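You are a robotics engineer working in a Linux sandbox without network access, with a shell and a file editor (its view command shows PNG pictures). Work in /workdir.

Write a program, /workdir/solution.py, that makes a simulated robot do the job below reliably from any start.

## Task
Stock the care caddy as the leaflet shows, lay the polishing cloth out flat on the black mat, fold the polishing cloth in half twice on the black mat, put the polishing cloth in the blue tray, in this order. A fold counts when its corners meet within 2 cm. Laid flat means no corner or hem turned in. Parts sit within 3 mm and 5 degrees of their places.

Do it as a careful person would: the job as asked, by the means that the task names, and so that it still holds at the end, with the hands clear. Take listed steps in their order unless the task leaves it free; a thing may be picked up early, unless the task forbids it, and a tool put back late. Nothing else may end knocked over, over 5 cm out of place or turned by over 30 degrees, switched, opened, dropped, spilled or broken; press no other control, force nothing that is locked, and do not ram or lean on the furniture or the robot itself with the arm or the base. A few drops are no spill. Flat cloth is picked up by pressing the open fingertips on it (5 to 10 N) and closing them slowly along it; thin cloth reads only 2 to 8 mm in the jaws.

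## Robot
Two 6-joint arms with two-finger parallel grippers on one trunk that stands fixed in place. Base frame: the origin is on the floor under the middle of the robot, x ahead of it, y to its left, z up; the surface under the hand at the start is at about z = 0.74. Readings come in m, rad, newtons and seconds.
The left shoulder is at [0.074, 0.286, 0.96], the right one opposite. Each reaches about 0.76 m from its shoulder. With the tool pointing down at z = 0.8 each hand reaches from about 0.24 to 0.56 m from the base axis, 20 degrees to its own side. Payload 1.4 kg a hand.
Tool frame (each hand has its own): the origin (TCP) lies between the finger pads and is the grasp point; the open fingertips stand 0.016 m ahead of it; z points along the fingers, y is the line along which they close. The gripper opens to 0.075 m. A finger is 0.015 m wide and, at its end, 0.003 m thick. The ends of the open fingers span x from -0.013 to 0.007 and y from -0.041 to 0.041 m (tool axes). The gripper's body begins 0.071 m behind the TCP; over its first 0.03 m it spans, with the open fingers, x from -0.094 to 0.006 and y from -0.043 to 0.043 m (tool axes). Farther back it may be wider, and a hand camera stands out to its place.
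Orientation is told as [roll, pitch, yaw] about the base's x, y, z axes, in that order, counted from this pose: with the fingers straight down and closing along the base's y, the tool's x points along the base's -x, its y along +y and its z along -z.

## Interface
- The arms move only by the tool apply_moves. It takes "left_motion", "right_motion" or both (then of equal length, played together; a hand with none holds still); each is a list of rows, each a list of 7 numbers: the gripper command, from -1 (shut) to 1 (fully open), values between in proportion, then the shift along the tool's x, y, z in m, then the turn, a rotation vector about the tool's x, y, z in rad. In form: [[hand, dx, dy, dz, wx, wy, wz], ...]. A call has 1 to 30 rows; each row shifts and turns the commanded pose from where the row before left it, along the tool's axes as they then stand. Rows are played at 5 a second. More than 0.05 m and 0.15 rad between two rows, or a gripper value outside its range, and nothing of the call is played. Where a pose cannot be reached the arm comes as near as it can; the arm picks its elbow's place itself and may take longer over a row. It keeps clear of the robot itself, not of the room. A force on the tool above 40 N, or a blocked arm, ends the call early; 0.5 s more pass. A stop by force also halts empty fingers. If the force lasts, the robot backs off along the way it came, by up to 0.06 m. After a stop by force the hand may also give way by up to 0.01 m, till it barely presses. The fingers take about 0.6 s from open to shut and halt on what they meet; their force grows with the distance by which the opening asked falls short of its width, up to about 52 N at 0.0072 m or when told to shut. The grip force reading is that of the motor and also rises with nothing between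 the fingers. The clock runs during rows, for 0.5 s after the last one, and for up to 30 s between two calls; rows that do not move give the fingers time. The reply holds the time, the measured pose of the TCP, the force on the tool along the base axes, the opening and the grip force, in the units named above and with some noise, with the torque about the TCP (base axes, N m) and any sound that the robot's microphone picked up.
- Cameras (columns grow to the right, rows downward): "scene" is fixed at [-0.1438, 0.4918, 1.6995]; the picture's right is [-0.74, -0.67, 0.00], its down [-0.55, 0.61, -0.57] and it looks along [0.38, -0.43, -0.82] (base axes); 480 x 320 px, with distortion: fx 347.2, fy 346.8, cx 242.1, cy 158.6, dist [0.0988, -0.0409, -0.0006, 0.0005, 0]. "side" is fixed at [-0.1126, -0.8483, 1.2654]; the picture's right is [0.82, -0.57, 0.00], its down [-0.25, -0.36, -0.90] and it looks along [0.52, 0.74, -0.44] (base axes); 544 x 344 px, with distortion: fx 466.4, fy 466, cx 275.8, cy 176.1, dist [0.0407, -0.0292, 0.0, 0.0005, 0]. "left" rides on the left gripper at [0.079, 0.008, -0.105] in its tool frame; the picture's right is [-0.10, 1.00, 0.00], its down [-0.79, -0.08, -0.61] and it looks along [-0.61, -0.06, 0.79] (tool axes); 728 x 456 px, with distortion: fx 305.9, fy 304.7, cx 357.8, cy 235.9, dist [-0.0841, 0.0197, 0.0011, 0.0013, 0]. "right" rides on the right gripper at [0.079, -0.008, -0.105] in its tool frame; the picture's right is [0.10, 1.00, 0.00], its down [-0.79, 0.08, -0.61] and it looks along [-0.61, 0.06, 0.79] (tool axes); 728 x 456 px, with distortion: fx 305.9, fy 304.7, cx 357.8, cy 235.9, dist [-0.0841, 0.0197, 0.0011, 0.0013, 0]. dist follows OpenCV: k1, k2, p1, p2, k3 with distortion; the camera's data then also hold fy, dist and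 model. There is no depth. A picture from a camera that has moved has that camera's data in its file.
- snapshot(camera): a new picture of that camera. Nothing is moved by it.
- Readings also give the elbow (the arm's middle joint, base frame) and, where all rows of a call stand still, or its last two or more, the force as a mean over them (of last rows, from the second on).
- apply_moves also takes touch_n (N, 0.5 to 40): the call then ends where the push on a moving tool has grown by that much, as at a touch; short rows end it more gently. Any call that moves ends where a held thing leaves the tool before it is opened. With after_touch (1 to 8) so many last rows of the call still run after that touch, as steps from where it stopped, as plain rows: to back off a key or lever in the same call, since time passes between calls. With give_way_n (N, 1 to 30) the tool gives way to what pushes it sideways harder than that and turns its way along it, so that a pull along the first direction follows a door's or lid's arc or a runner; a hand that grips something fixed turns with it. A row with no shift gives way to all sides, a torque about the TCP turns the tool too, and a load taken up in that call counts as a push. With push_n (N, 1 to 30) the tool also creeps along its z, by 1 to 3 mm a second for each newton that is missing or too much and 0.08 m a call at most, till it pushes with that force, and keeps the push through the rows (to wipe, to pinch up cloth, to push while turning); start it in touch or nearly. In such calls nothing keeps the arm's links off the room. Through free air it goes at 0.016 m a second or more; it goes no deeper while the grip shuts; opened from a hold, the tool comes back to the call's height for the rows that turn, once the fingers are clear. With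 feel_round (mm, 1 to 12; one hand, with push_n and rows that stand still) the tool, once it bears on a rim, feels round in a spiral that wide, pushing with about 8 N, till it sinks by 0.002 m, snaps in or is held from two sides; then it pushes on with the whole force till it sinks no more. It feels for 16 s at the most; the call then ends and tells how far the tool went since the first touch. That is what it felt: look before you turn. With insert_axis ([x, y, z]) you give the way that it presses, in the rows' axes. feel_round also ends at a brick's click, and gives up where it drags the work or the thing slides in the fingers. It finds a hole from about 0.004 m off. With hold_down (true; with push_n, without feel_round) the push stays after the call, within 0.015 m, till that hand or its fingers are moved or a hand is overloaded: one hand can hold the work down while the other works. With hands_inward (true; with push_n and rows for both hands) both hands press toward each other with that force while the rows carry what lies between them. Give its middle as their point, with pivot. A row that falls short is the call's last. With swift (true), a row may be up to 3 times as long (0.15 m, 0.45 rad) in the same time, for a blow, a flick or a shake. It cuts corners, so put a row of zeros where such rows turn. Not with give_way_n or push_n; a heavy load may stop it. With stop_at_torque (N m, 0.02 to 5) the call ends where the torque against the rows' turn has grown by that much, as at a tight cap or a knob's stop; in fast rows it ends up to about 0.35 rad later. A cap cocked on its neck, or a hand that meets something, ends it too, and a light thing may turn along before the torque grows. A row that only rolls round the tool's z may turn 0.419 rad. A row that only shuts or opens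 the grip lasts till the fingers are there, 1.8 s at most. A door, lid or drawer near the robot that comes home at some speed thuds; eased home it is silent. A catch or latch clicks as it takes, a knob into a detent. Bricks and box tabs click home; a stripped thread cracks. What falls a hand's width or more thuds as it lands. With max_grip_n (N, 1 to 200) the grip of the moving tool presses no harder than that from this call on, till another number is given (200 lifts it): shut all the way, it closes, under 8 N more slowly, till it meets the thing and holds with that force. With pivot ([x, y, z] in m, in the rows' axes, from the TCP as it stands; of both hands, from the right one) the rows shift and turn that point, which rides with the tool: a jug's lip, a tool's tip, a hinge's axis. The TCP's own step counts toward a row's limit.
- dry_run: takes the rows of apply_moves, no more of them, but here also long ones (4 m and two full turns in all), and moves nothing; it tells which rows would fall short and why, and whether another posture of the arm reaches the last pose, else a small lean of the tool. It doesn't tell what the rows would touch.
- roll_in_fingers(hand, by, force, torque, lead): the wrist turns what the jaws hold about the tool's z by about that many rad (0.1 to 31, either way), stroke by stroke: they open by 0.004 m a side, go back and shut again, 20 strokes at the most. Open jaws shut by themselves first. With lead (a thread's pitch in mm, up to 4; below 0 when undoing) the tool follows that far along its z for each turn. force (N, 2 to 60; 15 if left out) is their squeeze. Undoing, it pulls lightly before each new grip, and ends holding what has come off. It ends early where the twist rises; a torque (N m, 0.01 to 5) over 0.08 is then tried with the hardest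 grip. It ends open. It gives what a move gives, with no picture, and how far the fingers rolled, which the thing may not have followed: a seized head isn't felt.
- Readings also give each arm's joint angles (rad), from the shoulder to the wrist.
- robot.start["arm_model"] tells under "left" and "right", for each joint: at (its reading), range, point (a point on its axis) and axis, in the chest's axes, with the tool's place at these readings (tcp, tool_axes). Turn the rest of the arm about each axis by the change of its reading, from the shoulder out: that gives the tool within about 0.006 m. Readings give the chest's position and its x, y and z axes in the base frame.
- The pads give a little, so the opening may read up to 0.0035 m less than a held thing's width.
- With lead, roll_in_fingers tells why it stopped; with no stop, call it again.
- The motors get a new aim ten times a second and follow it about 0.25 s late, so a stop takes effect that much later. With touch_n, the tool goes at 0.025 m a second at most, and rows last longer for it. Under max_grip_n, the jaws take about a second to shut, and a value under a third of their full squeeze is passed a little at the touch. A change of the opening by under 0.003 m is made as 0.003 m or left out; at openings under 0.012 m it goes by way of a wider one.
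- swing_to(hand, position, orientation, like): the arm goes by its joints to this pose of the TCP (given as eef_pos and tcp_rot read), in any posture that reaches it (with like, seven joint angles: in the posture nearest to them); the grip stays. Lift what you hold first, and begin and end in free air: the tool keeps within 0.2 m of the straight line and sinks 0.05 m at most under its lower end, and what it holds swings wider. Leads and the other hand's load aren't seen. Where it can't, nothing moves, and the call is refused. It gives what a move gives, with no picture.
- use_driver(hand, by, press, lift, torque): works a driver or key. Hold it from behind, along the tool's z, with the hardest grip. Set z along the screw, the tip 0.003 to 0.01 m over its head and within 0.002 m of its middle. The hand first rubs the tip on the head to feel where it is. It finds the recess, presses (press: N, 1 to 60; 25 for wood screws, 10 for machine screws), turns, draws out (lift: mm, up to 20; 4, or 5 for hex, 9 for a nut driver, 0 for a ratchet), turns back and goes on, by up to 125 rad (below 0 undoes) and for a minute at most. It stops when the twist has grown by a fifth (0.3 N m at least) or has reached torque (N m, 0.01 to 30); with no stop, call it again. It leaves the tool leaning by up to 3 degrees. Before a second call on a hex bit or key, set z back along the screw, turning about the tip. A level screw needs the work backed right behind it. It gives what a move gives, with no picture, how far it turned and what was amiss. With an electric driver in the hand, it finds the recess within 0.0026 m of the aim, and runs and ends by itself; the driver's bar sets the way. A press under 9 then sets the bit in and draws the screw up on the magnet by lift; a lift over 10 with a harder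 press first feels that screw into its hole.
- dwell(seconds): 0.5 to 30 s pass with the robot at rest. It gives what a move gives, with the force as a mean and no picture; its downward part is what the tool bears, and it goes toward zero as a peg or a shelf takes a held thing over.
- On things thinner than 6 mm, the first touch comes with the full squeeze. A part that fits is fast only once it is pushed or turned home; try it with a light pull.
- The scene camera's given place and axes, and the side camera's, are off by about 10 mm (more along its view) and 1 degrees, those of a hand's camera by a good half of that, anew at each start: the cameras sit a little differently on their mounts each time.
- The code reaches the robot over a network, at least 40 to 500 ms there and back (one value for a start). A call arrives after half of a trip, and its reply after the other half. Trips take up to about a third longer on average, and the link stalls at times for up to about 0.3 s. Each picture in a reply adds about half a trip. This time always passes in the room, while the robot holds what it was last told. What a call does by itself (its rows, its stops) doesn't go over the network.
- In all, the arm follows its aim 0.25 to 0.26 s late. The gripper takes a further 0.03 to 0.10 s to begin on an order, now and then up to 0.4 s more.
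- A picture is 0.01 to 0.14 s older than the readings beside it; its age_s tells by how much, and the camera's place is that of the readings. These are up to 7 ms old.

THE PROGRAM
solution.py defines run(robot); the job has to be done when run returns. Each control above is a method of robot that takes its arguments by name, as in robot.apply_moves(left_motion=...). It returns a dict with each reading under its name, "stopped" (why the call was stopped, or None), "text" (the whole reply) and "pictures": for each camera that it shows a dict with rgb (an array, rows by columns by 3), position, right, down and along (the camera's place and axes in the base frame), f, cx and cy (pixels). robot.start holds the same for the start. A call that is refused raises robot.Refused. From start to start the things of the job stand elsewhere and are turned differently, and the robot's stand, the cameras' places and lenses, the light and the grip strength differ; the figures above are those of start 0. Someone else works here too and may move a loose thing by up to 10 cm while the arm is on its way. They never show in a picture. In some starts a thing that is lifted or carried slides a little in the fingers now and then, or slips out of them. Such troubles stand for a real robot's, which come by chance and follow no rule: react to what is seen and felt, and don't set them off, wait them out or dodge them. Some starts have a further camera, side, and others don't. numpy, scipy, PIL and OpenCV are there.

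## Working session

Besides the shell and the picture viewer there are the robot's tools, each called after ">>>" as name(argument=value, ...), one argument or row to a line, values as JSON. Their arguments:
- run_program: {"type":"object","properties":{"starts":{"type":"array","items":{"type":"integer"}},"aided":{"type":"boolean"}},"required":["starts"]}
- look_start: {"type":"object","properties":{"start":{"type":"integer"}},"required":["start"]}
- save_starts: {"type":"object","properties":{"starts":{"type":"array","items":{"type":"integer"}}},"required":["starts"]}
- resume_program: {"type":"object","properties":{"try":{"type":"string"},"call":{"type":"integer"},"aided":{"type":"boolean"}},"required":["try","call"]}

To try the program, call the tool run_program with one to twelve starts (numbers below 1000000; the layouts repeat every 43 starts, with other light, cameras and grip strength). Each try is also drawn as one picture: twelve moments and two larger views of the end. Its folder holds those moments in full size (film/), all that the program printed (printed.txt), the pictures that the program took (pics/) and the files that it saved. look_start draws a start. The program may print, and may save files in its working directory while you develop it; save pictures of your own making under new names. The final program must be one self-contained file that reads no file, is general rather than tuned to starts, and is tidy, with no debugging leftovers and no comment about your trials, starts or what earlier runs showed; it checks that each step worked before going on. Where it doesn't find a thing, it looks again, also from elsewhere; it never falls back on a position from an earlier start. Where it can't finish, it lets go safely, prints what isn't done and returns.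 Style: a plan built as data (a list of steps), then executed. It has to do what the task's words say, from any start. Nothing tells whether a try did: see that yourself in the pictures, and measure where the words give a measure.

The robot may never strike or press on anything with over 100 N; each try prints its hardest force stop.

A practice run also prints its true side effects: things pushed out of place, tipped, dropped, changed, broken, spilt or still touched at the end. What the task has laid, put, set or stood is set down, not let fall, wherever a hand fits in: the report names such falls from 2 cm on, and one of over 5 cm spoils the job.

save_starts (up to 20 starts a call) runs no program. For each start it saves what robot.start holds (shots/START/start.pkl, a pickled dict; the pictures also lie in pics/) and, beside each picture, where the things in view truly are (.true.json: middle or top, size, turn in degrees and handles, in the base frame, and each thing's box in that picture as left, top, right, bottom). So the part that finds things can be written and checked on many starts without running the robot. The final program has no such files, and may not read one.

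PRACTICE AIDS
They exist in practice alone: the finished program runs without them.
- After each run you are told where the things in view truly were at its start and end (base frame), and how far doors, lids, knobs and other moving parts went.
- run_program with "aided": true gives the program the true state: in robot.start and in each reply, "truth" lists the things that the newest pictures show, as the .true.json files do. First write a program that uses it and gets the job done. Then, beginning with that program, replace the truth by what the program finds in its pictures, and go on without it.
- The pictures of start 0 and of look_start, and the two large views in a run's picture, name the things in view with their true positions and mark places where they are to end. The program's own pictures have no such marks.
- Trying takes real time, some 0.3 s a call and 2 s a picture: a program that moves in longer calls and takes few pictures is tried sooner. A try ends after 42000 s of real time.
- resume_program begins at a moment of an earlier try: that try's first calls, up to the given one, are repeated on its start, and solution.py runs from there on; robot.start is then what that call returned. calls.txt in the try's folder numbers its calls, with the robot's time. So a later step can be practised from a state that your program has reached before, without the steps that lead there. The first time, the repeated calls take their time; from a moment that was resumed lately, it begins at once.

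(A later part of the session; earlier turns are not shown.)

View /workdir/view/a.png

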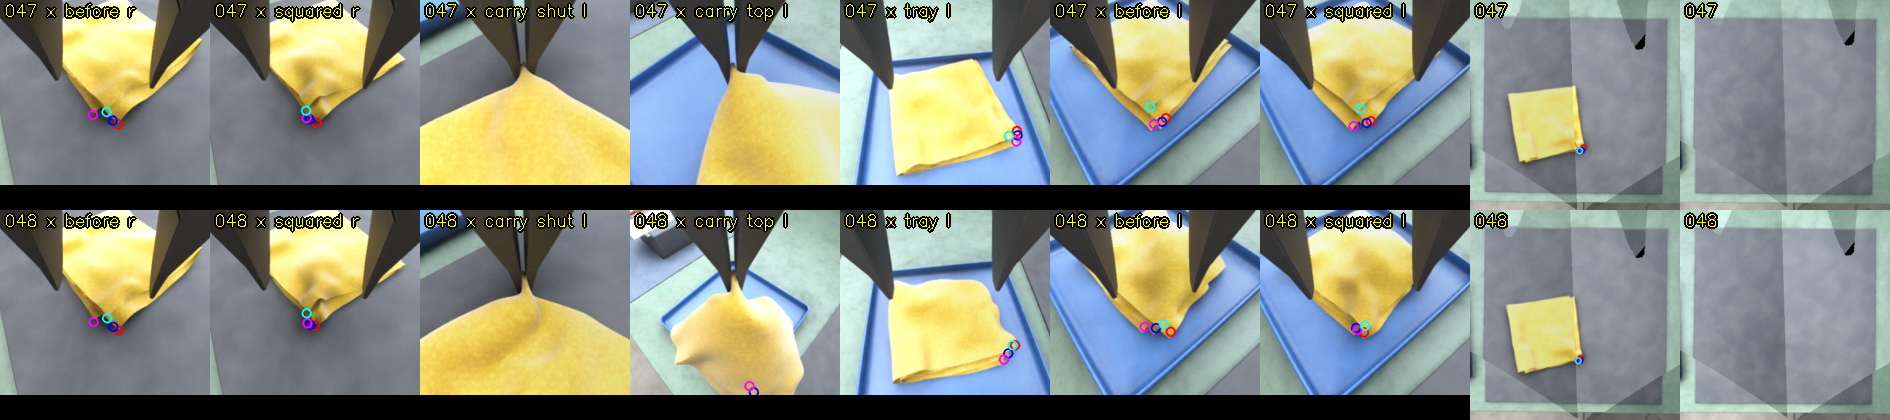

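```bash
cd /workdir && ls && wc -l src/* dev/*.py && cat dev/mk.sh && cat src/a_base.py src/b_motion.py
```

```text
__pycache__
dev
pics
py
runs
shots
solution.py
src
src_old
start0
view
   161 src/a_base.py
   174 src/b_motion.py
   196 src/c_view.py
   143 src/d_landmarks.py
   106 src/e_calibration.py
    82 src/e_room.py
   176 src/f_cell.py
    85 src/g_cloth_sight.py
   254 src/h_cloth_hands.py
    40 dev/fake.py
    37 dev/hooks.py
    58 dev/lib.py
    16 dev/reach.py
     8 dev/seq.py
    12 dev/sheet.py
    10 dev/summ.py
    10 dev/summ2.py
     3 dev/t.py
    64 dev/t_cal.py
    26 dev/t_cal2.py
     7 dev/t_data.py
    20 dev/t_mount.py
    11 dev/t_plan.py
    29 dev/t_probe.py
    28 dev/t_probe2.py
    12 dev/t_probe3.py
    17 dev/t_probe4.py
    16 dev/t_sur.py
    27 dev/x_calib.py
    30 dev/x_cloth1.py
   101 dev/x_cloth2.py
   135 dev/x_cloth3.py
    93 dev/x_cloth4.py
    72 dev/x_cloth5.py
    36 dev/x_common.py
   109 dev/x_f.py
    42 dev/x_fold1.py
    72 dev/x_fold2.py
    52 dev/x_fold3.py
    26 dev/x_g.py
    29 dev/x_iron.py
    21 dev/x_lib.py
    58 dev/x_probe.py
    20 dev/x_t.py
    11 dev/xs.py
  2735 total
#!/bin/bash
cd /workdir; cat src/*.py "$@" > solution.py; python3 -m py_compile solution.py && wc -l solution.py; date
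import math
import re

import cv2
import numpy as np
from scipy import ndimage, optimize
from scipy.spatial.transform import Rotation

SIDES = ("left", "right")
TABLE_Z = 0.740
MAT_Z = 0.744
OPEN_WIDTH = 0.075
FINGERTIPS = np.array([0.002, 0.0, 0.016])
FINGERS_DOWN = np.diag([-1.0, 1.0, -1.0])
UP = np.array([0.0, 0.0, 1.0])


def other_side(side):
    return SIDES[1 - SIDES.index(side)]


def rot(vector):
    vector = np.array(vector, float)
    return Rotation.from_rotvec(vector.reshape(-1, 3)).as_matrix().reshape(vector.shape + (3,))


def rotvec(matrix):
    return Rotation.from_matrix(matrix).as_rotvec()


def unit(v):
    v = np.asarray(v, float)
    return v / max(np.linalg.norm(v), 1e-12)


def wrap(angle, period=2 * math.pi):
    return (angle + period / 2) % period - period / 2


def heading(vector):
    vector = np.asarray(vector, float)
    return np.arctan2(vector[..., 1], vector[..., 0])


def level(angle):
    return np.stack([np.cos(angle), np.sin(angle), np.zeros_like(angle)], -1)


def at_height(point, z):
    return np.array([point[0], point[1], z], float)


def apart(a, b):
    """Level distance between two points."""
    return math.hypot(a[0] - b[0], a[1] - b[1])


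def frame(axes, origin):
    pose = np.zeros(np.broadcast_shapes(np.shape(axes)[:-2], np.shape(origin)[:-1]) + (4, 4))
    pose[..., :3, :3], pose[..., :3, 3], pose[..., 3, 3] = axes, origin, 1.0
    return pose


def inverse(pose):
    return frame(pose[:3, :3].T, -pose[:3, :3].T @ pose[:3, 3])


def apply(pose, points):
    """Points given in a pose's own axes, in the axes that the pose (or each of several) is given in."""
    points = np.asarray(points, float)
    origin = pose[..., :3, 3] if points.ndim == 1 or pose.ndim == 2 else pose[..., None, :3, 3]
    return points @ np.swapaxes(pose[..., :3, :3], -1, -2) + origin


def nudge(six):
    return frame(rot(six[3:]), six[:3])


def shifted(pose, by):
    return frame(pose[..., :3, :3], pose[..., :3, 3] + by)


def raised(pose, by):
    return shifted(pose, by * UP)


def tool_axes(yaw, lean=0.0):
    """Fingers down, turned by yaw, their tips leaning ahead by lean."""
    return rot(np.multiply.outer(yaw, UP)) @ rot(np.multiply.outer(lean, [0, -1, 0])) @ FINGERS_DOWN


def tips_of(pose):
    return apply(pose, FINGERTIPS)


def with_tips_at(point, axes):
    return frame(axes, point - axes @ FINGERTIPS)


def blend(a, b, share):
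    turn = rot(share * rotvec(a[:3, :3].T @ b[:3, :3]))
    return frame(a[:3, :3] @ turn, a[:3, 3] + share * (b[:3, 3] - a[:3, 3]))


class Kinematics:
    """One arm's joints (yaw, three pitches, yaw, roll), from the robot's own description of it."""

    JOINTS = [0, 1, 3, 4, 5, 6]

    def __init__(self, start, side):
        model = start["arm_model"][side]
        chest = np.array(start["chest position"], float)
        self.range = np.array(model["range"])[self.JOINTS]
        self.range[2, 0] = 0.5
        self.points = np.array(model["point"])[self.JOINTS] + chest
        self.axes = np.array([unit(a) for a in np.array(model["axis"])[self.JOINTS]])
        self.tool = frame(Rotation.from_matrix(np.array(model["tool_axes"]).T).as_matrix(), model["tcp"] + chest)
        self.first = self.tool
        self.tool, self.points, self.axes = self.chain(-np.array(model["at"])[self.JOINTS])
        self.base = self.points[0]
        self.wrist = apply(inverse(self.tool), [self.points[3, 0], self.base[1], self.points[4, 2]])

    def chain(self, q):
        """Tool pose, and each joint's point and axis, at joint angles q."""
        turns = rot(self.axes * np.asarray(q)[..., None])
        turn, shift, points, axes = np.broadcast_to(np.eye(3), turns[..., 0, :, :].shape), 0.0, [], []
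        for i in range(6):
            points.append(turn @ self.points[i] + shift)
            axes.append(turn @ self.axes[i])
            turn = turn @ turns[..., i, :, :]
            shift = points[i] - turn @ self.points[i]
        return frame(turn, shift) @ self.tool, np.stack(points, -2), np.stack(axes, -2)

    def forward(self, q):
        return self.chain(q)[0]

    def solve(self, pose, least_elbow=-math.inf):
        """Joint angles that give this pose (or each of several), whatever their ranges."""
        shoulder, elbow, pitch, turn = (self.points[1:5] - self.base)[:, [0, 2]]
        wrist = apply(pose, self.wrist) - self.base
        yaw, sign = heading(wrist), self.axes[4, 0]
        rest = rot(np.multiply.outer(-yaw, UP)) @ pose[..., :3, :3] @ self.tool[:3, :3].T
        tilt = np.arctan2(sign * rest[..., 0, 1], sign * rest[..., 2, 1])
        roll = np.arctan2(sign * rest[..., 1, 0], -sign * rest[..., 1, 2])
        upper, fore, link = elbow[1] - shoulder[1], np.linalg.norm(pitch - elbow), turn[1] - pitch[1]
        out = np.hypot(wrist[..., 0], wrist[..., 1]) - shoulder[0] - link * np.sin(tilt)
        up = wrist[..., 2] - shoulder[1] - link * np.cos(tilt)
        fold = np.arccos(np.clip((out ** 2 + up ** 2 - upper ** 2 - fore ** 2) / (2 * upper * fore), -1, 1))
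        fold = np.maximum(fold, least_elbow + math.atan2(*(pitch - elbow)))
        first = np.arctan2(out, up) - np.arctan2(fore * np.sin(fold), upper + fore * np.cos(fold))
        second = fold - math.atan2(*(pitch - elbow))
        return np.stack([yaw * self.axes[0, 2], first, second, wrap(tilt - first - second),
                         np.arccos(np.clip(rest[..., 1, 1], -1, 1)), roll], -1)

    def allows(self, q, margin=0.0):
        return np.all((q > self.range[:, 0] + margin) & (q < self.range[:, 1] - margin), axis=-1)

    def nearest(self, pose):
        """The pose itself, or the one at which the joints come to their ends."""
        low, high = self.range.T + [[0.012], [-0.012]]
        return pose if self.allows(self.solve(pose), 0.012) else self.forward(np.clip(self.solve(pose, low[2]), low, high))


class Trouble(Exception):
    """A step that cannot be finished."""


class Hindered(Trouble):
    """A move that the arms could not make."""


class Hand:
    """What one hand was last told, and what it last read."""

    FRICTION = np.array([0.0035, 0.010, 0.011, 0.007, 0.005, 0.006])

    def __init__(self, start, side):
        self.side = side
        self.sign = 1.0 if side == "left" else -1.0
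        self.arm = Kinematics(start, side)
        self.read(start)
        self.goal = self.arm.first.copy()
        self.aim = self.arm.first.copy()
        self.lead = np.zeros(6)
        self.grip = 1.0

    def read(self, reply):
        name = self.side
        self.q = np.array(reply[name + "_joint angles"], float)[Kinematics.JOINTS]
        axes = Rotation.from_euler("xyz", reply[name + "_tcp_rot"]).as_matrix() @ FINGERS_DOWN
        self.pose = frame(axes, reply[name + "_eef_pos"])
        self.width = reply[name + "_gripper_width"]
        self.force = np.array(reply.get(name + "_mean force", reply[name + "_ft_force"]), float)

    def commands(self, path):
        """For each (pose, grip): the pose to command, led by as much as the joints trail, and that lead."""
        q, lead, result = self.arm.solve(self.goal), self.lead, []
        for pose, _ in path:
            new = self.arm.solve(pose)
            lead = np.clip(lead + 12 * (new - q), -self.FRICTION, self.FRICTION)
            q = new
            result.append((self.arm.forward(q + lead) @ inverse(self.arm.forward(q)) @ pose, lead))
        return result


def grip_for(width):
    return float(np.clip(2 * width / OPEN_WIDTH - 1, -1, 1))


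def gap(a, b):
    """Distance and angle between two poses."""
    return np.linalg.norm(a[:3, 3] - b[:3, 3]), np.linalg.norm(rotvec(a[:3, :3].T @ b[:3, :3]))


class Rig:
    """Turns poses in the robot's readings into rows, and keeps track of the commanded poses."""

    def __init__(self, robot):
        self.robot = robot
        self.hands = {side: Hand(robot.start, side) for side in SIDES}
        self.reply = robot.start
        self.rows_played = 0

    def take(self, reply):
        self.reply = reply
        for hand in self.hands.values():
            hand.read(reply)
        return reply

    def play(self, paths, **options):
        """Plays lists of (pose, grip), one row each. Returns why it stopped early, or None."""
        count = max(len(path) for path in paths.values())
        for first in range(0, count, 30):
            motions, parts = {}, {}
            for side, path in paths.items():
                hand = self.hands[side]
                part = [(hand.arm.nearest(pose), grip) for pose, grip in (path + path[-1:] * count)[first:min(first + 30, count)]]
                parts[side] = [(*row, *command) for row, command in zip(part, hand.commands(part))]
                rows, last = [], hand.aim
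                for _, grip, aim, _ in parts[side]:
                    step = inverse(last) @ aim
                    six = np.r_[step[:3, 3], rotvec(step[:3, :3])]
                    six /= max(1.0, np.linalg.norm(six[:3]) / 0.049, np.linalg.norm(six[3:]) / 0.148)
                    rows.append([float(v) for v in (grip, *six)])
                    last = last @ nudge(six)
                parts[side][-1] = (*parts[side][-1][:2], last, parts[side][-1][3])
                motions[side + "_motion"] = rows
            reply = self.take(self.robot.apply_moves(**motions, **options))
            astray = [self.follow(self.hands[side], part, reply["stopped"], options) for side, part in parts.items()]
            if reply["stopped"] or any(astray):
                row = re.search(r"row (\d+)", reply["stopped"] or "")
                self.rows_played = first + (int(row[1]) - 1 if row else 0)
                return reply["stopped"] or "a hand fell short of its path"
        return None

    def follow(self, hand, part, stopped, options):
        """Works out where a call left the commanded pose; true if the hand did not keep to its path."""
        before = (hand.goal, hand.grip, hand.aim, hand.lead)
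        hand.goal, hand.grip, hand.aim, hand.lead = part[-1]
        distance, angle = gap(hand.goal, hand.pose)
        short = any(key.startswith(hand.side) and "out of reach" in key for key in self.reply)
        astray = short or angle > 0.1 or (distance > 0.03 and "push_n" not in options)
        if stopped or astray:
            stops = [(blend(a[0], b[0], s), b[1], blend(a[2], b[2], s), b[3])
                     for a, b in zip([before] + part, part) for s in np.linspace(0, 1, 11)]
            hand.goal, hand.grip, hand.aim, hand.lead = min(stops, key=lambda s: np.dot(gap(s[0], hand.pose), (1, 0.1)))
            distance, angle = gap(hand.goal, hand.pose)
            if short or distance > 0.02 or angle > 0.06:
                hand.goal, hand.aim = hand.pose.copy(), hand.pose.copy()
        if "push_n" in options:
            off = hand.pose[:3, 3] - hand.goal[:3, 3]
            along = hand.goal[:3, 2]
            off = off if "feel_round" in options else along * (along @ off)
            hand.goal, hand.aim = shifted(hand.goal, off), shifted(hand.aim, off + 0.002 * along)
        return astray and not stopped

    def route(self, goals, grips=None, speed=0.2, by_joints=False):
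        """Rows that take the hands together through their lists of poses, and the leg that each row is on."""
        paths, legs = {side: [] for side in goals}, []
        last = {side: self.hands[side].goal for side in goals}
        for leg in range(max(len(goal) for goal in goals.values())):
            ends = {side: goal[min(leg, len(goal) - 1)] for side, goal in goals.items()}
            curves = {side: self.curve(self.hands[side], last[side], end, by_joints) for side, end in ends.items()}
            rows = 1
            for curve in curves.values():
                poses = [curve(s) for s in np.linspace(0, 1, 7)]
                distance, angle = 6 * np.max([gap(a, b) for a, b in zip(poses, poses[1:])], axis=0)
                rows = max(rows, math.ceil(distance / min(0.035, speed / 5) - 1e-6), math.ceil(angle / 0.11))
            for side, curve in curves.items():
                grip = (grips or {}).get(side, self.hands[side].grip)
                paths[side] += [(curve((i + 1) / rows), grip) for i in range(rows)]
            legs += [leg] * rows
            last = ends
        return paths, legs

    @staticmethod
    def curve(hand, a, b, by_joints):
        """The way from pose a to b: straight where the arm can do that, else by its joints."""
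        qa, qb = hand.arm.solve(a), hand.arm.solve(b)
        if by_joints or not hand.arm.allows(hand.arm.solve(blend(a, b, 0.5))):
            return lambda s: hand.arm.forward(qa + s * (qb - qa))
        return lambda s: blend(a, b, s)

    def go(self, goals, grips=None, speed=0.2, rest=0, by_joints=False, persist=False, **options):
        """Moves through the poses; with persist, on to the end even if something slips from a hand."""
        goals = {side: goal if isinstance(goal, list) else [goal] for side, goal in goals.items()}
        paths, legs = self.route(goals, grips, speed, by_joints)
        stopped = self.play({side: path + path[-1:] * rest for side, path in paths.items()}, **options)
        if persist and stopped and "left the tool" in stopped:
            leg = legs[min(self.rows_played, len(legs) - 1)]
            return self.go({side: goal[min(leg, len(goal) - 1):] for side, goal in goals.items()},
                           grips, speed, rest, by_joints, persist, **options)
        if not stopped and not options:
            for side in goals:
                hand = self.hands[side]
                if hand.pose[2, 3] > MAT_Z + 0.1:
                    hand.aim = shifted(hand.aim, 0.3 * (hand.pose[:3, 3] - hand.goal[:3, 3]))
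        return stopped

    def trim(self, sides, within=0.0015, tries=3):
        """Works the hands onto their goals against the joints' friction."""
        for _ in range(tries):
            paths = {}
            for side in sides:
                hand = self.hands[side]
                if np.linalg.norm(hand.goal[:3, 3] - hand.pose[:3, 3]) > within:
                    goal = hand.goal
                    hand.aim = shifted(hand.aim, hand.pose[:3, 3] - goal[:3, 3])
                    hand.goal = frame(goal[:3, :3], hand.pose[:3, 3])
                    paths[side] = [(goal, hand.grip)]
            if not paths or self.play(paths):
                return

    def picture(self, camera):
        return self.robot.snapshot(camera=camera)["pictures"][camera]
```

```bash
cd /workdir && cat src/c_view.py src/d_landmarks.py src/e_calibration.py
```

```text
class View:
    """A picture with its lens, and the camera's pose (right, down, along) in the base frame."""

    def __init__(self, picture):
        self.rgb = np.ascontiguousarray(picture["rgb"], np.uint8)
        self.height, self.width = self.rgb.shape[:2]
        self.focal = np.array([picture["f"], picture.get("fy", picture["f"])], float)
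        self.centre = np.array([picture["cx"], picture["cy"]], float)
        self.dist = np.array(picture.get("dist", np.zeros(5)), float)
        axes = np.column_stack([picture["right"], picture["down"], picture["along"]])
        self.told = frame(Rotation.from_matrix(axes).as_matrix(), picture["position"])
        self.pose = self.told.copy()
        self.hidden = np.zeros((self.height, self.width), bool)
        self.images = {}

    def cached(self, convert):
        if convert not in self.images:
            self.images[convert] = convert(self.rgb)
        return self.images[convert]

    def lens(self, local):
        """Pixels of points given in the camera's own axes; nan where they are far out of sight."""
        depth = np.maximum(local[..., 2], 1e-6)
        x, y = local[..., 0] / depth, local[..., 1] / depth
        r2 = x * x + y * y
        k1, k2, p1, p2, k3 = self.dist
        gain = np.where(r2 < 4.0, 1 + r2 * (k1 + r2 * (k2 + r2 * k3)), np.nan)
        u = x * gain + 2 * p1 * x * y + p2 * (r2 + 2 * x * x)
        v = y * gain + p1 * (r2 + 2 * y * y) + 2 * p2 * x * y
        return np.stack([u, v], -1) * self.focal + self.centre

    def project(self, points, pose=None):
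        return self.lens(apply(inverse(self.pose if pose is None else pose), points))

    def local_rays(self, pixels):
        matrix = np.array([[self.focal[0], 0, self.centre[0]], [0, self.focal[1], self.centre[1]], [0, 0, 1]])
        pixels = np.asarray(pixels, float)
        flat = cv2.undistortPointsIter(pixels.reshape(-1, 1, 2), matrix, self.dist, None, None,
                                       (cv2.TERM_CRITERIA_COUNT, 20, 0)).reshape(pixels.shape)
        return np.concatenate([flat, np.ones_like(flat[..., :1])], -1)

    def rays(self, pixels):
        return self.local_rays(pixels) @ self.pose[:3, :3].T

    def on_plane(self, pixels, z):
        rays, eye = self.rays(pixels), self.pose[:3, 3]
        return eye + rays * ((z - eye[2]) / np.minimum(rays[..., 2:], -1e-6))

    def hide_balls(self, middles, radii):
        mask = np.zeros(self.hidden.shape, np.uint8)
        local = apply(inverse(self.pose), middles)
        for point, pixel, radius in zip(local, self.lens(local), radii):
            if np.isfinite(pixel).all():
                size = self.focal[0] * radius * np.linalg.norm(point) / point[2] ** 2
                cv2.circle(mask, (round(pixel[0]), round(pixel[1])), round(size) + 3, 1, -1)
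        self.hidden = self.hidden | (mask > 0)

    def covered_by(self, points, grow=0):
        """Mask of the pixels that a convex solid with these corners covers."""
        mask = np.zeros(self.hidden.shape, np.uint8)
        pixels = self.project(points)
        pixels = pixels[np.isfinite(pixels).all(axis=1)]
        if len(pixels) > 2:
            hull = cv2.convexHull(np.round(pixels).astype(np.int32))
            cv2.polylines(cv2.fillConvexPoly(mask, hull, 1), [hull], True, 1, 2 * grow + 1)
        return mask > 0

    def inside(self, pixels, margin=0):
        u, v = pixels[..., 0], pixels[..., 1]
        return (u >= margin) & (v >= margin) & (u <= self.width - 1 - margin) & (v <= self.height - 1 - margin)


def sample(image, pixels):
    """The image's values at these pixels (rows by columns by 2); zero outside."""
    pixels = np.nan_to_num(pixels, nan=-9.0).astype(np.float32)
    return cv2.remap(image, pixels[..., 0], pixels[..., 1], cv2.INTER_LINEAR, borderValue=0)


def log_colours(rgb, blur=0.8):
    return np.log(cv2.GaussianBlur(rgb.astype(np.float32), (0, 0), blur) + 8.0)


def greenness(rgb, blur=0.8):
    logs = log_colours(rgb, blur)
    return logs[..., 1] - 0.5 * (logs[..., 0] + logs[..., 2])


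def along_line(a, b, count):
    return np.asarray(a, float) + np.outer((np.arange(count) + 0.5) / count, np.subtract(b, a))


def picture_normals(project, points, tangents, outward):
    """Pixels of outline points, and unit normals there that point the way of outward."""
    pixels = project(points)
    ahead = project(points + 1e-4 * tangents) - pixels
    normals = ahead[:, ::-1] * [1, -1] / np.maximum(np.linalg.norm(ahead, axis=1, keepdims=True), 1e-12)
    flip = np.sum(normals * (project(points + 1e-4 * outward) - pixels), axis=1) < 0
    return pixels, np.where(flip[:, None], -normals, normals)


def profiles(image, pixels, normals, reach):
    """Values along each normal, from -reach to reach pixels, smoothed along the outline."""
    line = pixels[:, None] + np.arange(-reach, reach + 1)[None, :, None] * normals[:, None]
    beside = (normals[:, ::-1] * [1, -1])[:, None]
    return sum(sample(image, line + k * beside) for k in (-1.5, 0, 1.5)) / 3


def peaks(score):
    """Offset from the middle column of each row's highest value, to a fraction, and that value."""
    rows = np.arange(len(score))
    best = np.argmax(score[:, 1:-1], axis=1) + 1
    before, top, after = score[rows, best - 1], score[rows, best], score[rows, best + 1]
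    fraction = 0.5 * (after - before) / np.maximum(2 * top - before - after, 1e-9)
    real = (top >= before) & (top >= after)
    return best + np.clip(fraction, -0.5, 0.5) - (score.shape[1] - 1) / 2, np.where(real, top, 0.0)


def fit(residuals, guess, spread, scale=1.0, rounds=6):
    """Least squares that shrugs off outliers; the unknowns are held near zero by their spread."""
    x, spread = np.array(guess, float), np.asarray(spread, float)
    for _ in range(rounds):
        now = np.nan_to_num(residuals(x), nan=99.0)
        columns = [np.nan_to_num(residuals(x + 1e-6 * e), nan=99.0) - now for e in np.eye(len(x))]
        jacobian = np.array(columns).T * 1e6 * spread
        step = np.zeros(len(x))
        for _ in range(5):
            weighted = jacobian.T / (scale ** 2 + (now + jacobian @ step) ** 2)
            step = -np.linalg.solve(weighted @ jacobian + np.eye(len(x)), weighted @ now + x / spread)
        x += step * spread
        if np.abs(step).max() < 1e-3:
            break
    return x


# A finger's corners as (tool x, distance outward from its inner face, tool z).
FINGER_TIP = np.array([[0.007, 0.0, 0.016], [0.007, 0.002, 0.016], [0.007, 0.0065, -0.011],
                       [-0.004, 0.0, 0.017], [-0.004, 0.002, 0.017], [-0.025, 0.0, -0.011], [-0.025, 0.0065, -0.011]])
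FINGER_ROOT = np.array([[0.007, 0.0, -0.011], [0.007, 0.0065, -0.011], [-0.025, 0.0, -0.011], [-0.025, 0.0065, -0.011],
                        [0.007, 0.023, -0.047], [0.008, 0.023, -0.07], [0.008, 0.0, -0.07],
                        [-0.068, 0.0, -0.07], [-0.068, 0.023, -0.07]])
GRIPPER_BODY = np.array([[x, y, z] for x in (0.008, -0.094) for y in (-0.043, 0.043) for z in (-0.062, -0.11)])


def finger_points(shape, width, sign):
    return shape * [1, sign, 1] + [0, sign * width / 2, 0]


def gripper_mask(view, mount, width, grow=4):
    """Pixels in which a hand's camera sees its own gripper."""
    mask = np.zeros((view.height, view.width), np.uint8)
    solids = [finger_points(shape, width, sign) for shape in (FINGER_TIP, FINGER_ROOT) for sign in (-1, 1)]
    for solid in solids + [GRIPPER_BODY]:
        local = apply(inverse(mount), solid)
        pixels = np.nan_to_num(view.lens(local), nan=2000.0)
        cv2.fillConvexPoly(mask, cv2.convexHull(np.round(pixels).astype(np.int32)), 1)
    return cv2.dilate(mask, cv2.getStructuringElement(cv2.MORPH_ELLIPSE, (2 * grow + 1,) * 2)) > 0


def finger_outline():
    """Points on the outline of the open fingers, with tangents and outward directions (tool axes)."""
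    lines = [([0.007, 0.002, 0.016], [0.007, 0.0065, -0.011], [0, 1, 0], 12),
             ([0.007, 0.0065, -0.011], [0.007, 0.02, -0.04], [0, 1, 0], 8),
             ([0.007, 0.0, 0.016], [0.007, 0.002, 0.016], [0, 0, 1], 6),
             ([0.007, 0.0, 0.016], [-0.004, 0.0, 0.017], [0, -1, 0], 6),
             ([-0.004, 0.0, 0.017], [-0.03, 0.0, -0.0205], [0, -1, 0], 12)]
    points, tangents, outward = [], [], []
    for sign in (-1, 1):
        for a, b, out, count in lines:
            a, b = finger_points(np.array([a, b]), OPEN_WIDTH, sign)
            points.append(along_line(a, b, count))
            tangents += [unit(b - a)] * count
            outward += [np.multiply(out, [1, sign, 1])] * count
    return np.vstack(points), np.array(tangents), np.array(outward, float)


def find_mount(views, told):
    """The camera's true pose on its hand, from the dark outline of the open fingers in its pictures."""
    view = views[0]
    light = np.max([log_colours(v.rgb).max(axis=2) for v in views], axis=0)
    points, tangents, outward = finger_outline()
    _, normals = picture_normals(lambda p: view.project(p, told), points, tangents, outward)
    across, deep = np.arange(-0.018, 0.0181, 0.0012), np.arange(-0.036, 0.0361, 0.003)
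    shifts = np.stack(np.meshgrid(across, across, deep), -1).reshape(-1, 3)
    pixels = view.lens(apply(inverse(told), points)[None] - shifts[:, None])
    soft = cv2.GaussianBlur(light, (0, 0), 1.2)
    contrast = np.clip(sample(soft, pixels + 3 * normals) - sample(soft, pixels - 2 * normals), -0.5, 0.5)
    six = np.r_[shifts[np.argmax(contrast.sum(axis=1))], 0, 0, 0]
    for reach in (5, 3):
        pixels, normals = picture_normals(lambda p: view.project(p, told @ nudge(six)), points, tangents, outward)
        offset, strength = peaks(np.gradient(profiles(np.exp(light / 2), pixels, normals, reach), axis=1))
        seen, keep = pixels + offset[:, None] * normals, strength > 0.2
        six = fit(lambda x: np.sum((view.project(points, told @ nudge(x)) - seen) * normals, axis=1)[keep],
                  six, [0.03] * 3 + [0.004] * 3, scale=0.7)
    return told @ nudge(six)


MAT_HALF = np.array([0.185, 0.19])
CADDY_HALF = np.array([0.068, 0.088])
CADDY_Z = 0.766
# The leaflet's plan: each part's hole as (x, y, radius) from the caddy's middle, x away from the robot.
HOLES = {"floor oil bottle": (0.028, 0.045, 0.020), "beeswax jar": (0.028, -0.032, 0.028),
         "felt buffer": (-0.036, 0.054, 0.023), "light stain pot": (-0.040, -0.008, 0.016),
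         "dark stain pot": (-0.040, -0.060, 0.016)}


def circle(count):
    angles = np.linspace(0, 2 * math.pi, count, endpoint=False)
    return np.column_stack([np.cos(angles), np.sin(angles), np.zeros(count)])


def rectangle(half, z, count):
    """Points round a level rectangle, with tangents and outward directions."""
    corners = np.column_stack([np.array([[1, 1], [-1, 1], [-1, -1], [1, -1]]) * half, np.full(4, z)])
    sides = list(zip(corners, np.roll(corners, -1, axis=0)))
    tangents = np.repeat([unit(b - a) for a, b in sides], count, axis=0)
    return np.vstack([along_line(a, b, count) for a, b in sides]), tangents, np.cross(tangents, UP)


def level_frame(place):
    return frame(rot([0, 0, place[2]]), [place[0], place[1], 0])


def level_grid(place, half, step, z):
    """A grid on a level plane round a place (x, y, turn); rows run along its x."""
    x, y = np.meshgrid(*[np.arange(-round(h / step), round(h / step) + 1) * step for h in half], indexing="ij")
    return apply(level_frame(place), np.stack([x, y, np.full_like(x, z)], -1))


def woodiness(rgb):
    logs = log_colours(rgb, 1.0)
    return logs[..., 0] - 0.5 * (logs[..., 1] + logs[..., 2])


class Mat:
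    """The black mat: dull inside, green all round."""

    half, z = MAT_HALF, MAT_Z

    def __init__(self, place):
        self.place = np.array(place, float)

    def outline(self, eye):
        points, tangents, outward = rectangle(self.half, self.z, 45)
        points[np.sum((eye - points) * outward, axis=1) > 0, 2] = TABLE_Z
        return points, tangents, outward

    def edges(self, view, pixels, normals, reach):
        green = profiles(view.cached(greenness), pixels, normals, reach)
        rise = np.gradient(ndimage.gaussian_filter1d(green, 1.5 if reach > 4 else 0.6, axis=1), axis=1)
        tinted = np.abs(profiles(view.cached(yellowness), pixels, normals, reach)) > 0.45
        return rise * ~ndimage.maximum_filter1d(tinted, 7, axis=1) / (0.01 if reach > 4 else 0.014)


class Caddy:
    """The wooden caddy: its top face is redder than its holes, its sides and the table."""

    half, z = CADDY_HALF, CADDY_Z

    def __init__(self, place):
        self.place = np.array(place, float)
        self.empty = set(HOLES)

    def outline(self, eye):
        pieces = [rectangle(self.half, self.z, 20)]
        ring = circle(20)
        for name in sorted(self.empty):
            x, y, radius = HOLES[name]
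            pieces.append(([x, y, self.z] + radius * ring, np.cross(ring, UP), -ring))
        return [np.vstack(column) for column in zip(*pieces)]

    def edges(self, view, pixels, normals, reach):
        red = profiles(view.cached(red_root), pixels, normals, reach)
        return -np.gradient(ndimage.gaussian_filter1d(red, 1.0 if reach > 4 else 0.3, axis=1), axis=1) / 0.16


def yellowness(rgb):
    logs = log_colours(rgb)
    return 0.5 * (logs[..., 0] + logs[..., 1]) - logs[..., 2]


def red_root(rgb):
    return np.sqrt(cv2.GaussianBlur(rgb[..., 0].astype(np.float32), (0, 0), 0.7))


def match_rectangle(view, image, half, z, centre, window, turns, cap, gap):
    """Best place of a rectangle outside of which the image is higher; returns its score and (x, y, turn)."""
    step = gap / 2
    hx, hy = np.round(half / step).astype(int)
    known = (~view.hidden).astype(np.float32)
    best = (0.0, None)
    for turn in turns:
        grid = level_grid([*centre, turn], half + window + gap, step, z)
        pixels = view.project(grid)
        values, seen = sample(image, pixels), sample(known, pixels) > 0.99
        total = 0.0
        for axis, (reach, length) in enumerate([(hx, hy), (hy, hx)]):
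            rise = (np.roll(values, -2, axis) - np.roll(values, 2, axis)) * np.roll(seen, 2, axis) * np.roll(seen, -2, axis)
            rise = ndimage.uniform_filter1d(np.clip(rise / cap, -1, 1), 2 * length + 1, axis=1 - axis, mode="constant")
            rise = ndimage.uniform_filter1d(rise, 3, axis=axis)
            total = total + np.roll(rise, -reach, axis) - np.roll(rise, reach, axis)
        inner = (slice(hx + 2, -hx - 2), slice(hy + 2, -hy - 2))
        at = np.unravel_index(np.argmax(total[inner]), total[inner].shape)
        if total[inner][at] > best[0]:
            best = (float(total[inner][at]), np.r_[grid[inner][at][:2], turn])
    return best


def sight(view, landmark, place, reaches, spread):
    """Shifts the hand (tool axes) till the landmark's outline lies on the picture's edges.

    Returns the shift, what the picture tells about it (an information matrix) and the share of points that fit."""
    level = level_frame(place)
    free = (~view.hidden).astype(np.float32)
    six = np.zeros(6)
    for reach in reaches:
        camera = view.tool @ nudge(six) @ view.mount
        points, tangents, outward = landmark.outline(apply(inverse(level), camera[:3, 3]))
        pixels, normals = picture_normals(lambda p: view.project(apply(level, p), camera), points, tangents, outward)
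        keep = view.inside(pixels, 3) & (sample(free, pixels[None])[0] > 0.99)
        if keep.sum() < 15:
            return None
        points, pixels, normals = apply(level, points[keep]), pixels[keep], normals[keep]
        clear = ndimage.minimum_filter1d(profiles(free, pixels, normals, reach) > 0.99, 5, axis=1)
        offset, strength = peaks(landmark.edges(view, pixels, normals, reach) * clear)
        strong = strength > 1
        if strong.sum() < 15:
            return None
        points, normals, seen = points[strong], normals[strong], (pixels + offset[:, None] * normals)[strong]

        def misses(x):
            return np.sum((view.project(points, view.tool @ nudge(x) @ view.mount) - seen) * normals, axis=1)

        six = fit(misses, six, spread, scale=max(0.6, reach / 5), rounds=3)
    now = misses(six)
    good = np.abs(now) < 1.2
    jacobian = np.array([misses(six + 1e-6 * e) - now for e in np.eye(6)]).T[good] * 1e6
    return six, jacobian.T @ jacobian, good.sum() / keep.sum()


class ArmModel:
    """Where a hand and its camera truly are: joint offsets, sag and the camera's seat, learnt from pictures."""

    SPREAD = np.array([0.02, 0.04, 0.05, 0.05, 0.04, 0.05, 0.0015, 0.0015, 0.002] + [0.0005] * 3 + [0.01] * 3)
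    USUAL_SAG = np.array([0.001, 0.0015, 0.004])
    PLAY = np.array([0.0015] * 3 + [0.004] * 3)

    def __init__(self, hand, first_view):
        self.hand, self.arm = hand, hand.arm
        self.told_mount = inverse(self.arm.first) @ first_view.told
        self.finger_mount = find_mount([first_view], self.told_mount)
        self.errors = np.zeros(len(self.SPREAD))

    def loads(self, q):
        """Weight's torque on the shoulder, the elbow and the wrist."""
        tool, points, axes = self.arm.chain(q)
        masses = [(1.2, (points[1] + points[2]) / 2), (1.0, (points[2] + points[3]) / 2),
                  (0.4, points[4]), (0.9, (points[5] + tool[:3, 3]) / 2)]
        return np.array([sum(axes[j] @ np.cross(at - points[j], [0, 0, -9.81 * mass]) for mass, at in masses[j - 1:])
                         for j in (1, 2, 3)])

    def bend(self, loads, errors):
        return errors[:6] + np.r_[0, (self.USUAL_SAG + errors[6:9]) * loads, 0, 0]

    def mount(self, errors=None):
        tips = frame(np.eye(3), FINGER_TIP[0])
        return tips @ nudge((self.errors if errors is None else errors)[9:]) @ inverse(tips) @ self.finger_mount

    def true_pose(self, read, q):
        return self.arm.forward(q + self.bend(self.loads(q), self.errors)) @ inverse(self.arm.forward(q)) @ read

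    def now(self):
        return self.true_pose(self.hand.pose, self.hand.q)

    def reading_for(self, pose):
        """The pose to command so that the hand truly stands at this one."""
        q = self.arm.solve(pose, self.arm.range[2, 0])
        return self.arm.nearest(self.arm.forward(q - self.bend(self.loads(q), self.errors)))

    def allows(self, q):
        return self.arm.allows(q - self.errors[:6], 0.06)

    def settle(self, view):
        """Gives a picture of this hand's camera its best known pose."""
        view.tool = self.true_pose(view.read, view.q)
        view.mount = self.mount()
        view.pose = view.tool @ view.mount

    def adopt(self, view):
        view.side, view.q, view.opening = self.hand.side, self.hand.q.copy(), self.hand.width
        view.read = view.told @ inverse(self.told_mount)
        view.hidden = gripper_mask(view, self.finger_mount, view.opening)
        self.settle(view)
        return view


class Calibration:
    """Both arms' errors and the landmarks' places, fitted to all sightings so far."""

    def __init__(self, rig):
        start = rig.robot.start["pictures"]
        self.arms = {side: ArmModel(rig.hands[side], View(start[side])) for side in SIDES}
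        self.sightings = []

    def note(self, view, landmark, six, information, place):
        """Keeps where the camera stood towards a landmark; the joints' play limits how much that counts."""
        model = self.arms[view.side]
        limited = information - information @ np.linalg.solve(np.diag(model.PLAY ** -2) + information, information)
        values, vectors = np.linalg.eigh(limited)
        self.sightings.append(dict(
            side=view.side, landmark=landmark, q=view.q, loads=model.loads(view.q),
            rest=inverse(model.arm.forward(view.q)) @ view.read, mount=view.mount,
            camera=inverse(level_frame(place)) @ view.tool @ nudge(six) @ view.mount,
            weight=(vectors * np.sqrt(np.maximum(values, 0))).T))

    def refit(self):
        landmarks = list({id(s["landmark"]): s["landmark"] for s in self.sightings}.values())
        size = len(ArmModel.SPREAD)
        first = {side: i * size for i, side in enumerate(SIDES)}
        places = np.array([landmark.place for landmark in landmarks])
        known = {}

        def misses(x):
            rows = []
            for i, s in enumerate(self.sightings):
                model, errors = self.arms[s["side"]], x[first[s["side"]]:][:size]
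                n = landmarks.index(s["landmark"])
                place = places[n] + x[2 * size + 3 * n:][:3]
                key = (i, errors.tobytes(), place.tobytes())
                if key not in known:
                    camera = model.arm.forward(s["q"] + model.bend(s["loads"], errors)) @ s["rest"] @ model.mount(errors)
                    miss = s["mount"] @ inverse(level_frame(place) @ s["camera"]) @ camera @ inverse(s["mount"])
                    known[key] = s["weight"] @ np.r_[miss[:3, 3], cv2.Rodrigues(miss[:3, :3])[0].ravel()]
                rows.append(known[key])
            return np.concatenate(rows) / 2

        guess = np.r_[self.arms["left"].errors, self.arms["right"].errors, np.zeros(places.size)]
        spread = np.r_[ArmModel.SPREAD, ArmModel.SPREAD, np.full(places.size, 0.1)]
        x = fit(lambda x: 4 * misses(x), guess, spread * 1.0, scale=2.0, rounds=3)
        for side in SIDES:
            self.arms[side].errors = x[first[side]:][:size]
        for landmark, place in zip(landmarks, places + x[2 * size:].reshape(-1, 3)):
            landmark.place = place
        return misses(x) * 2
```

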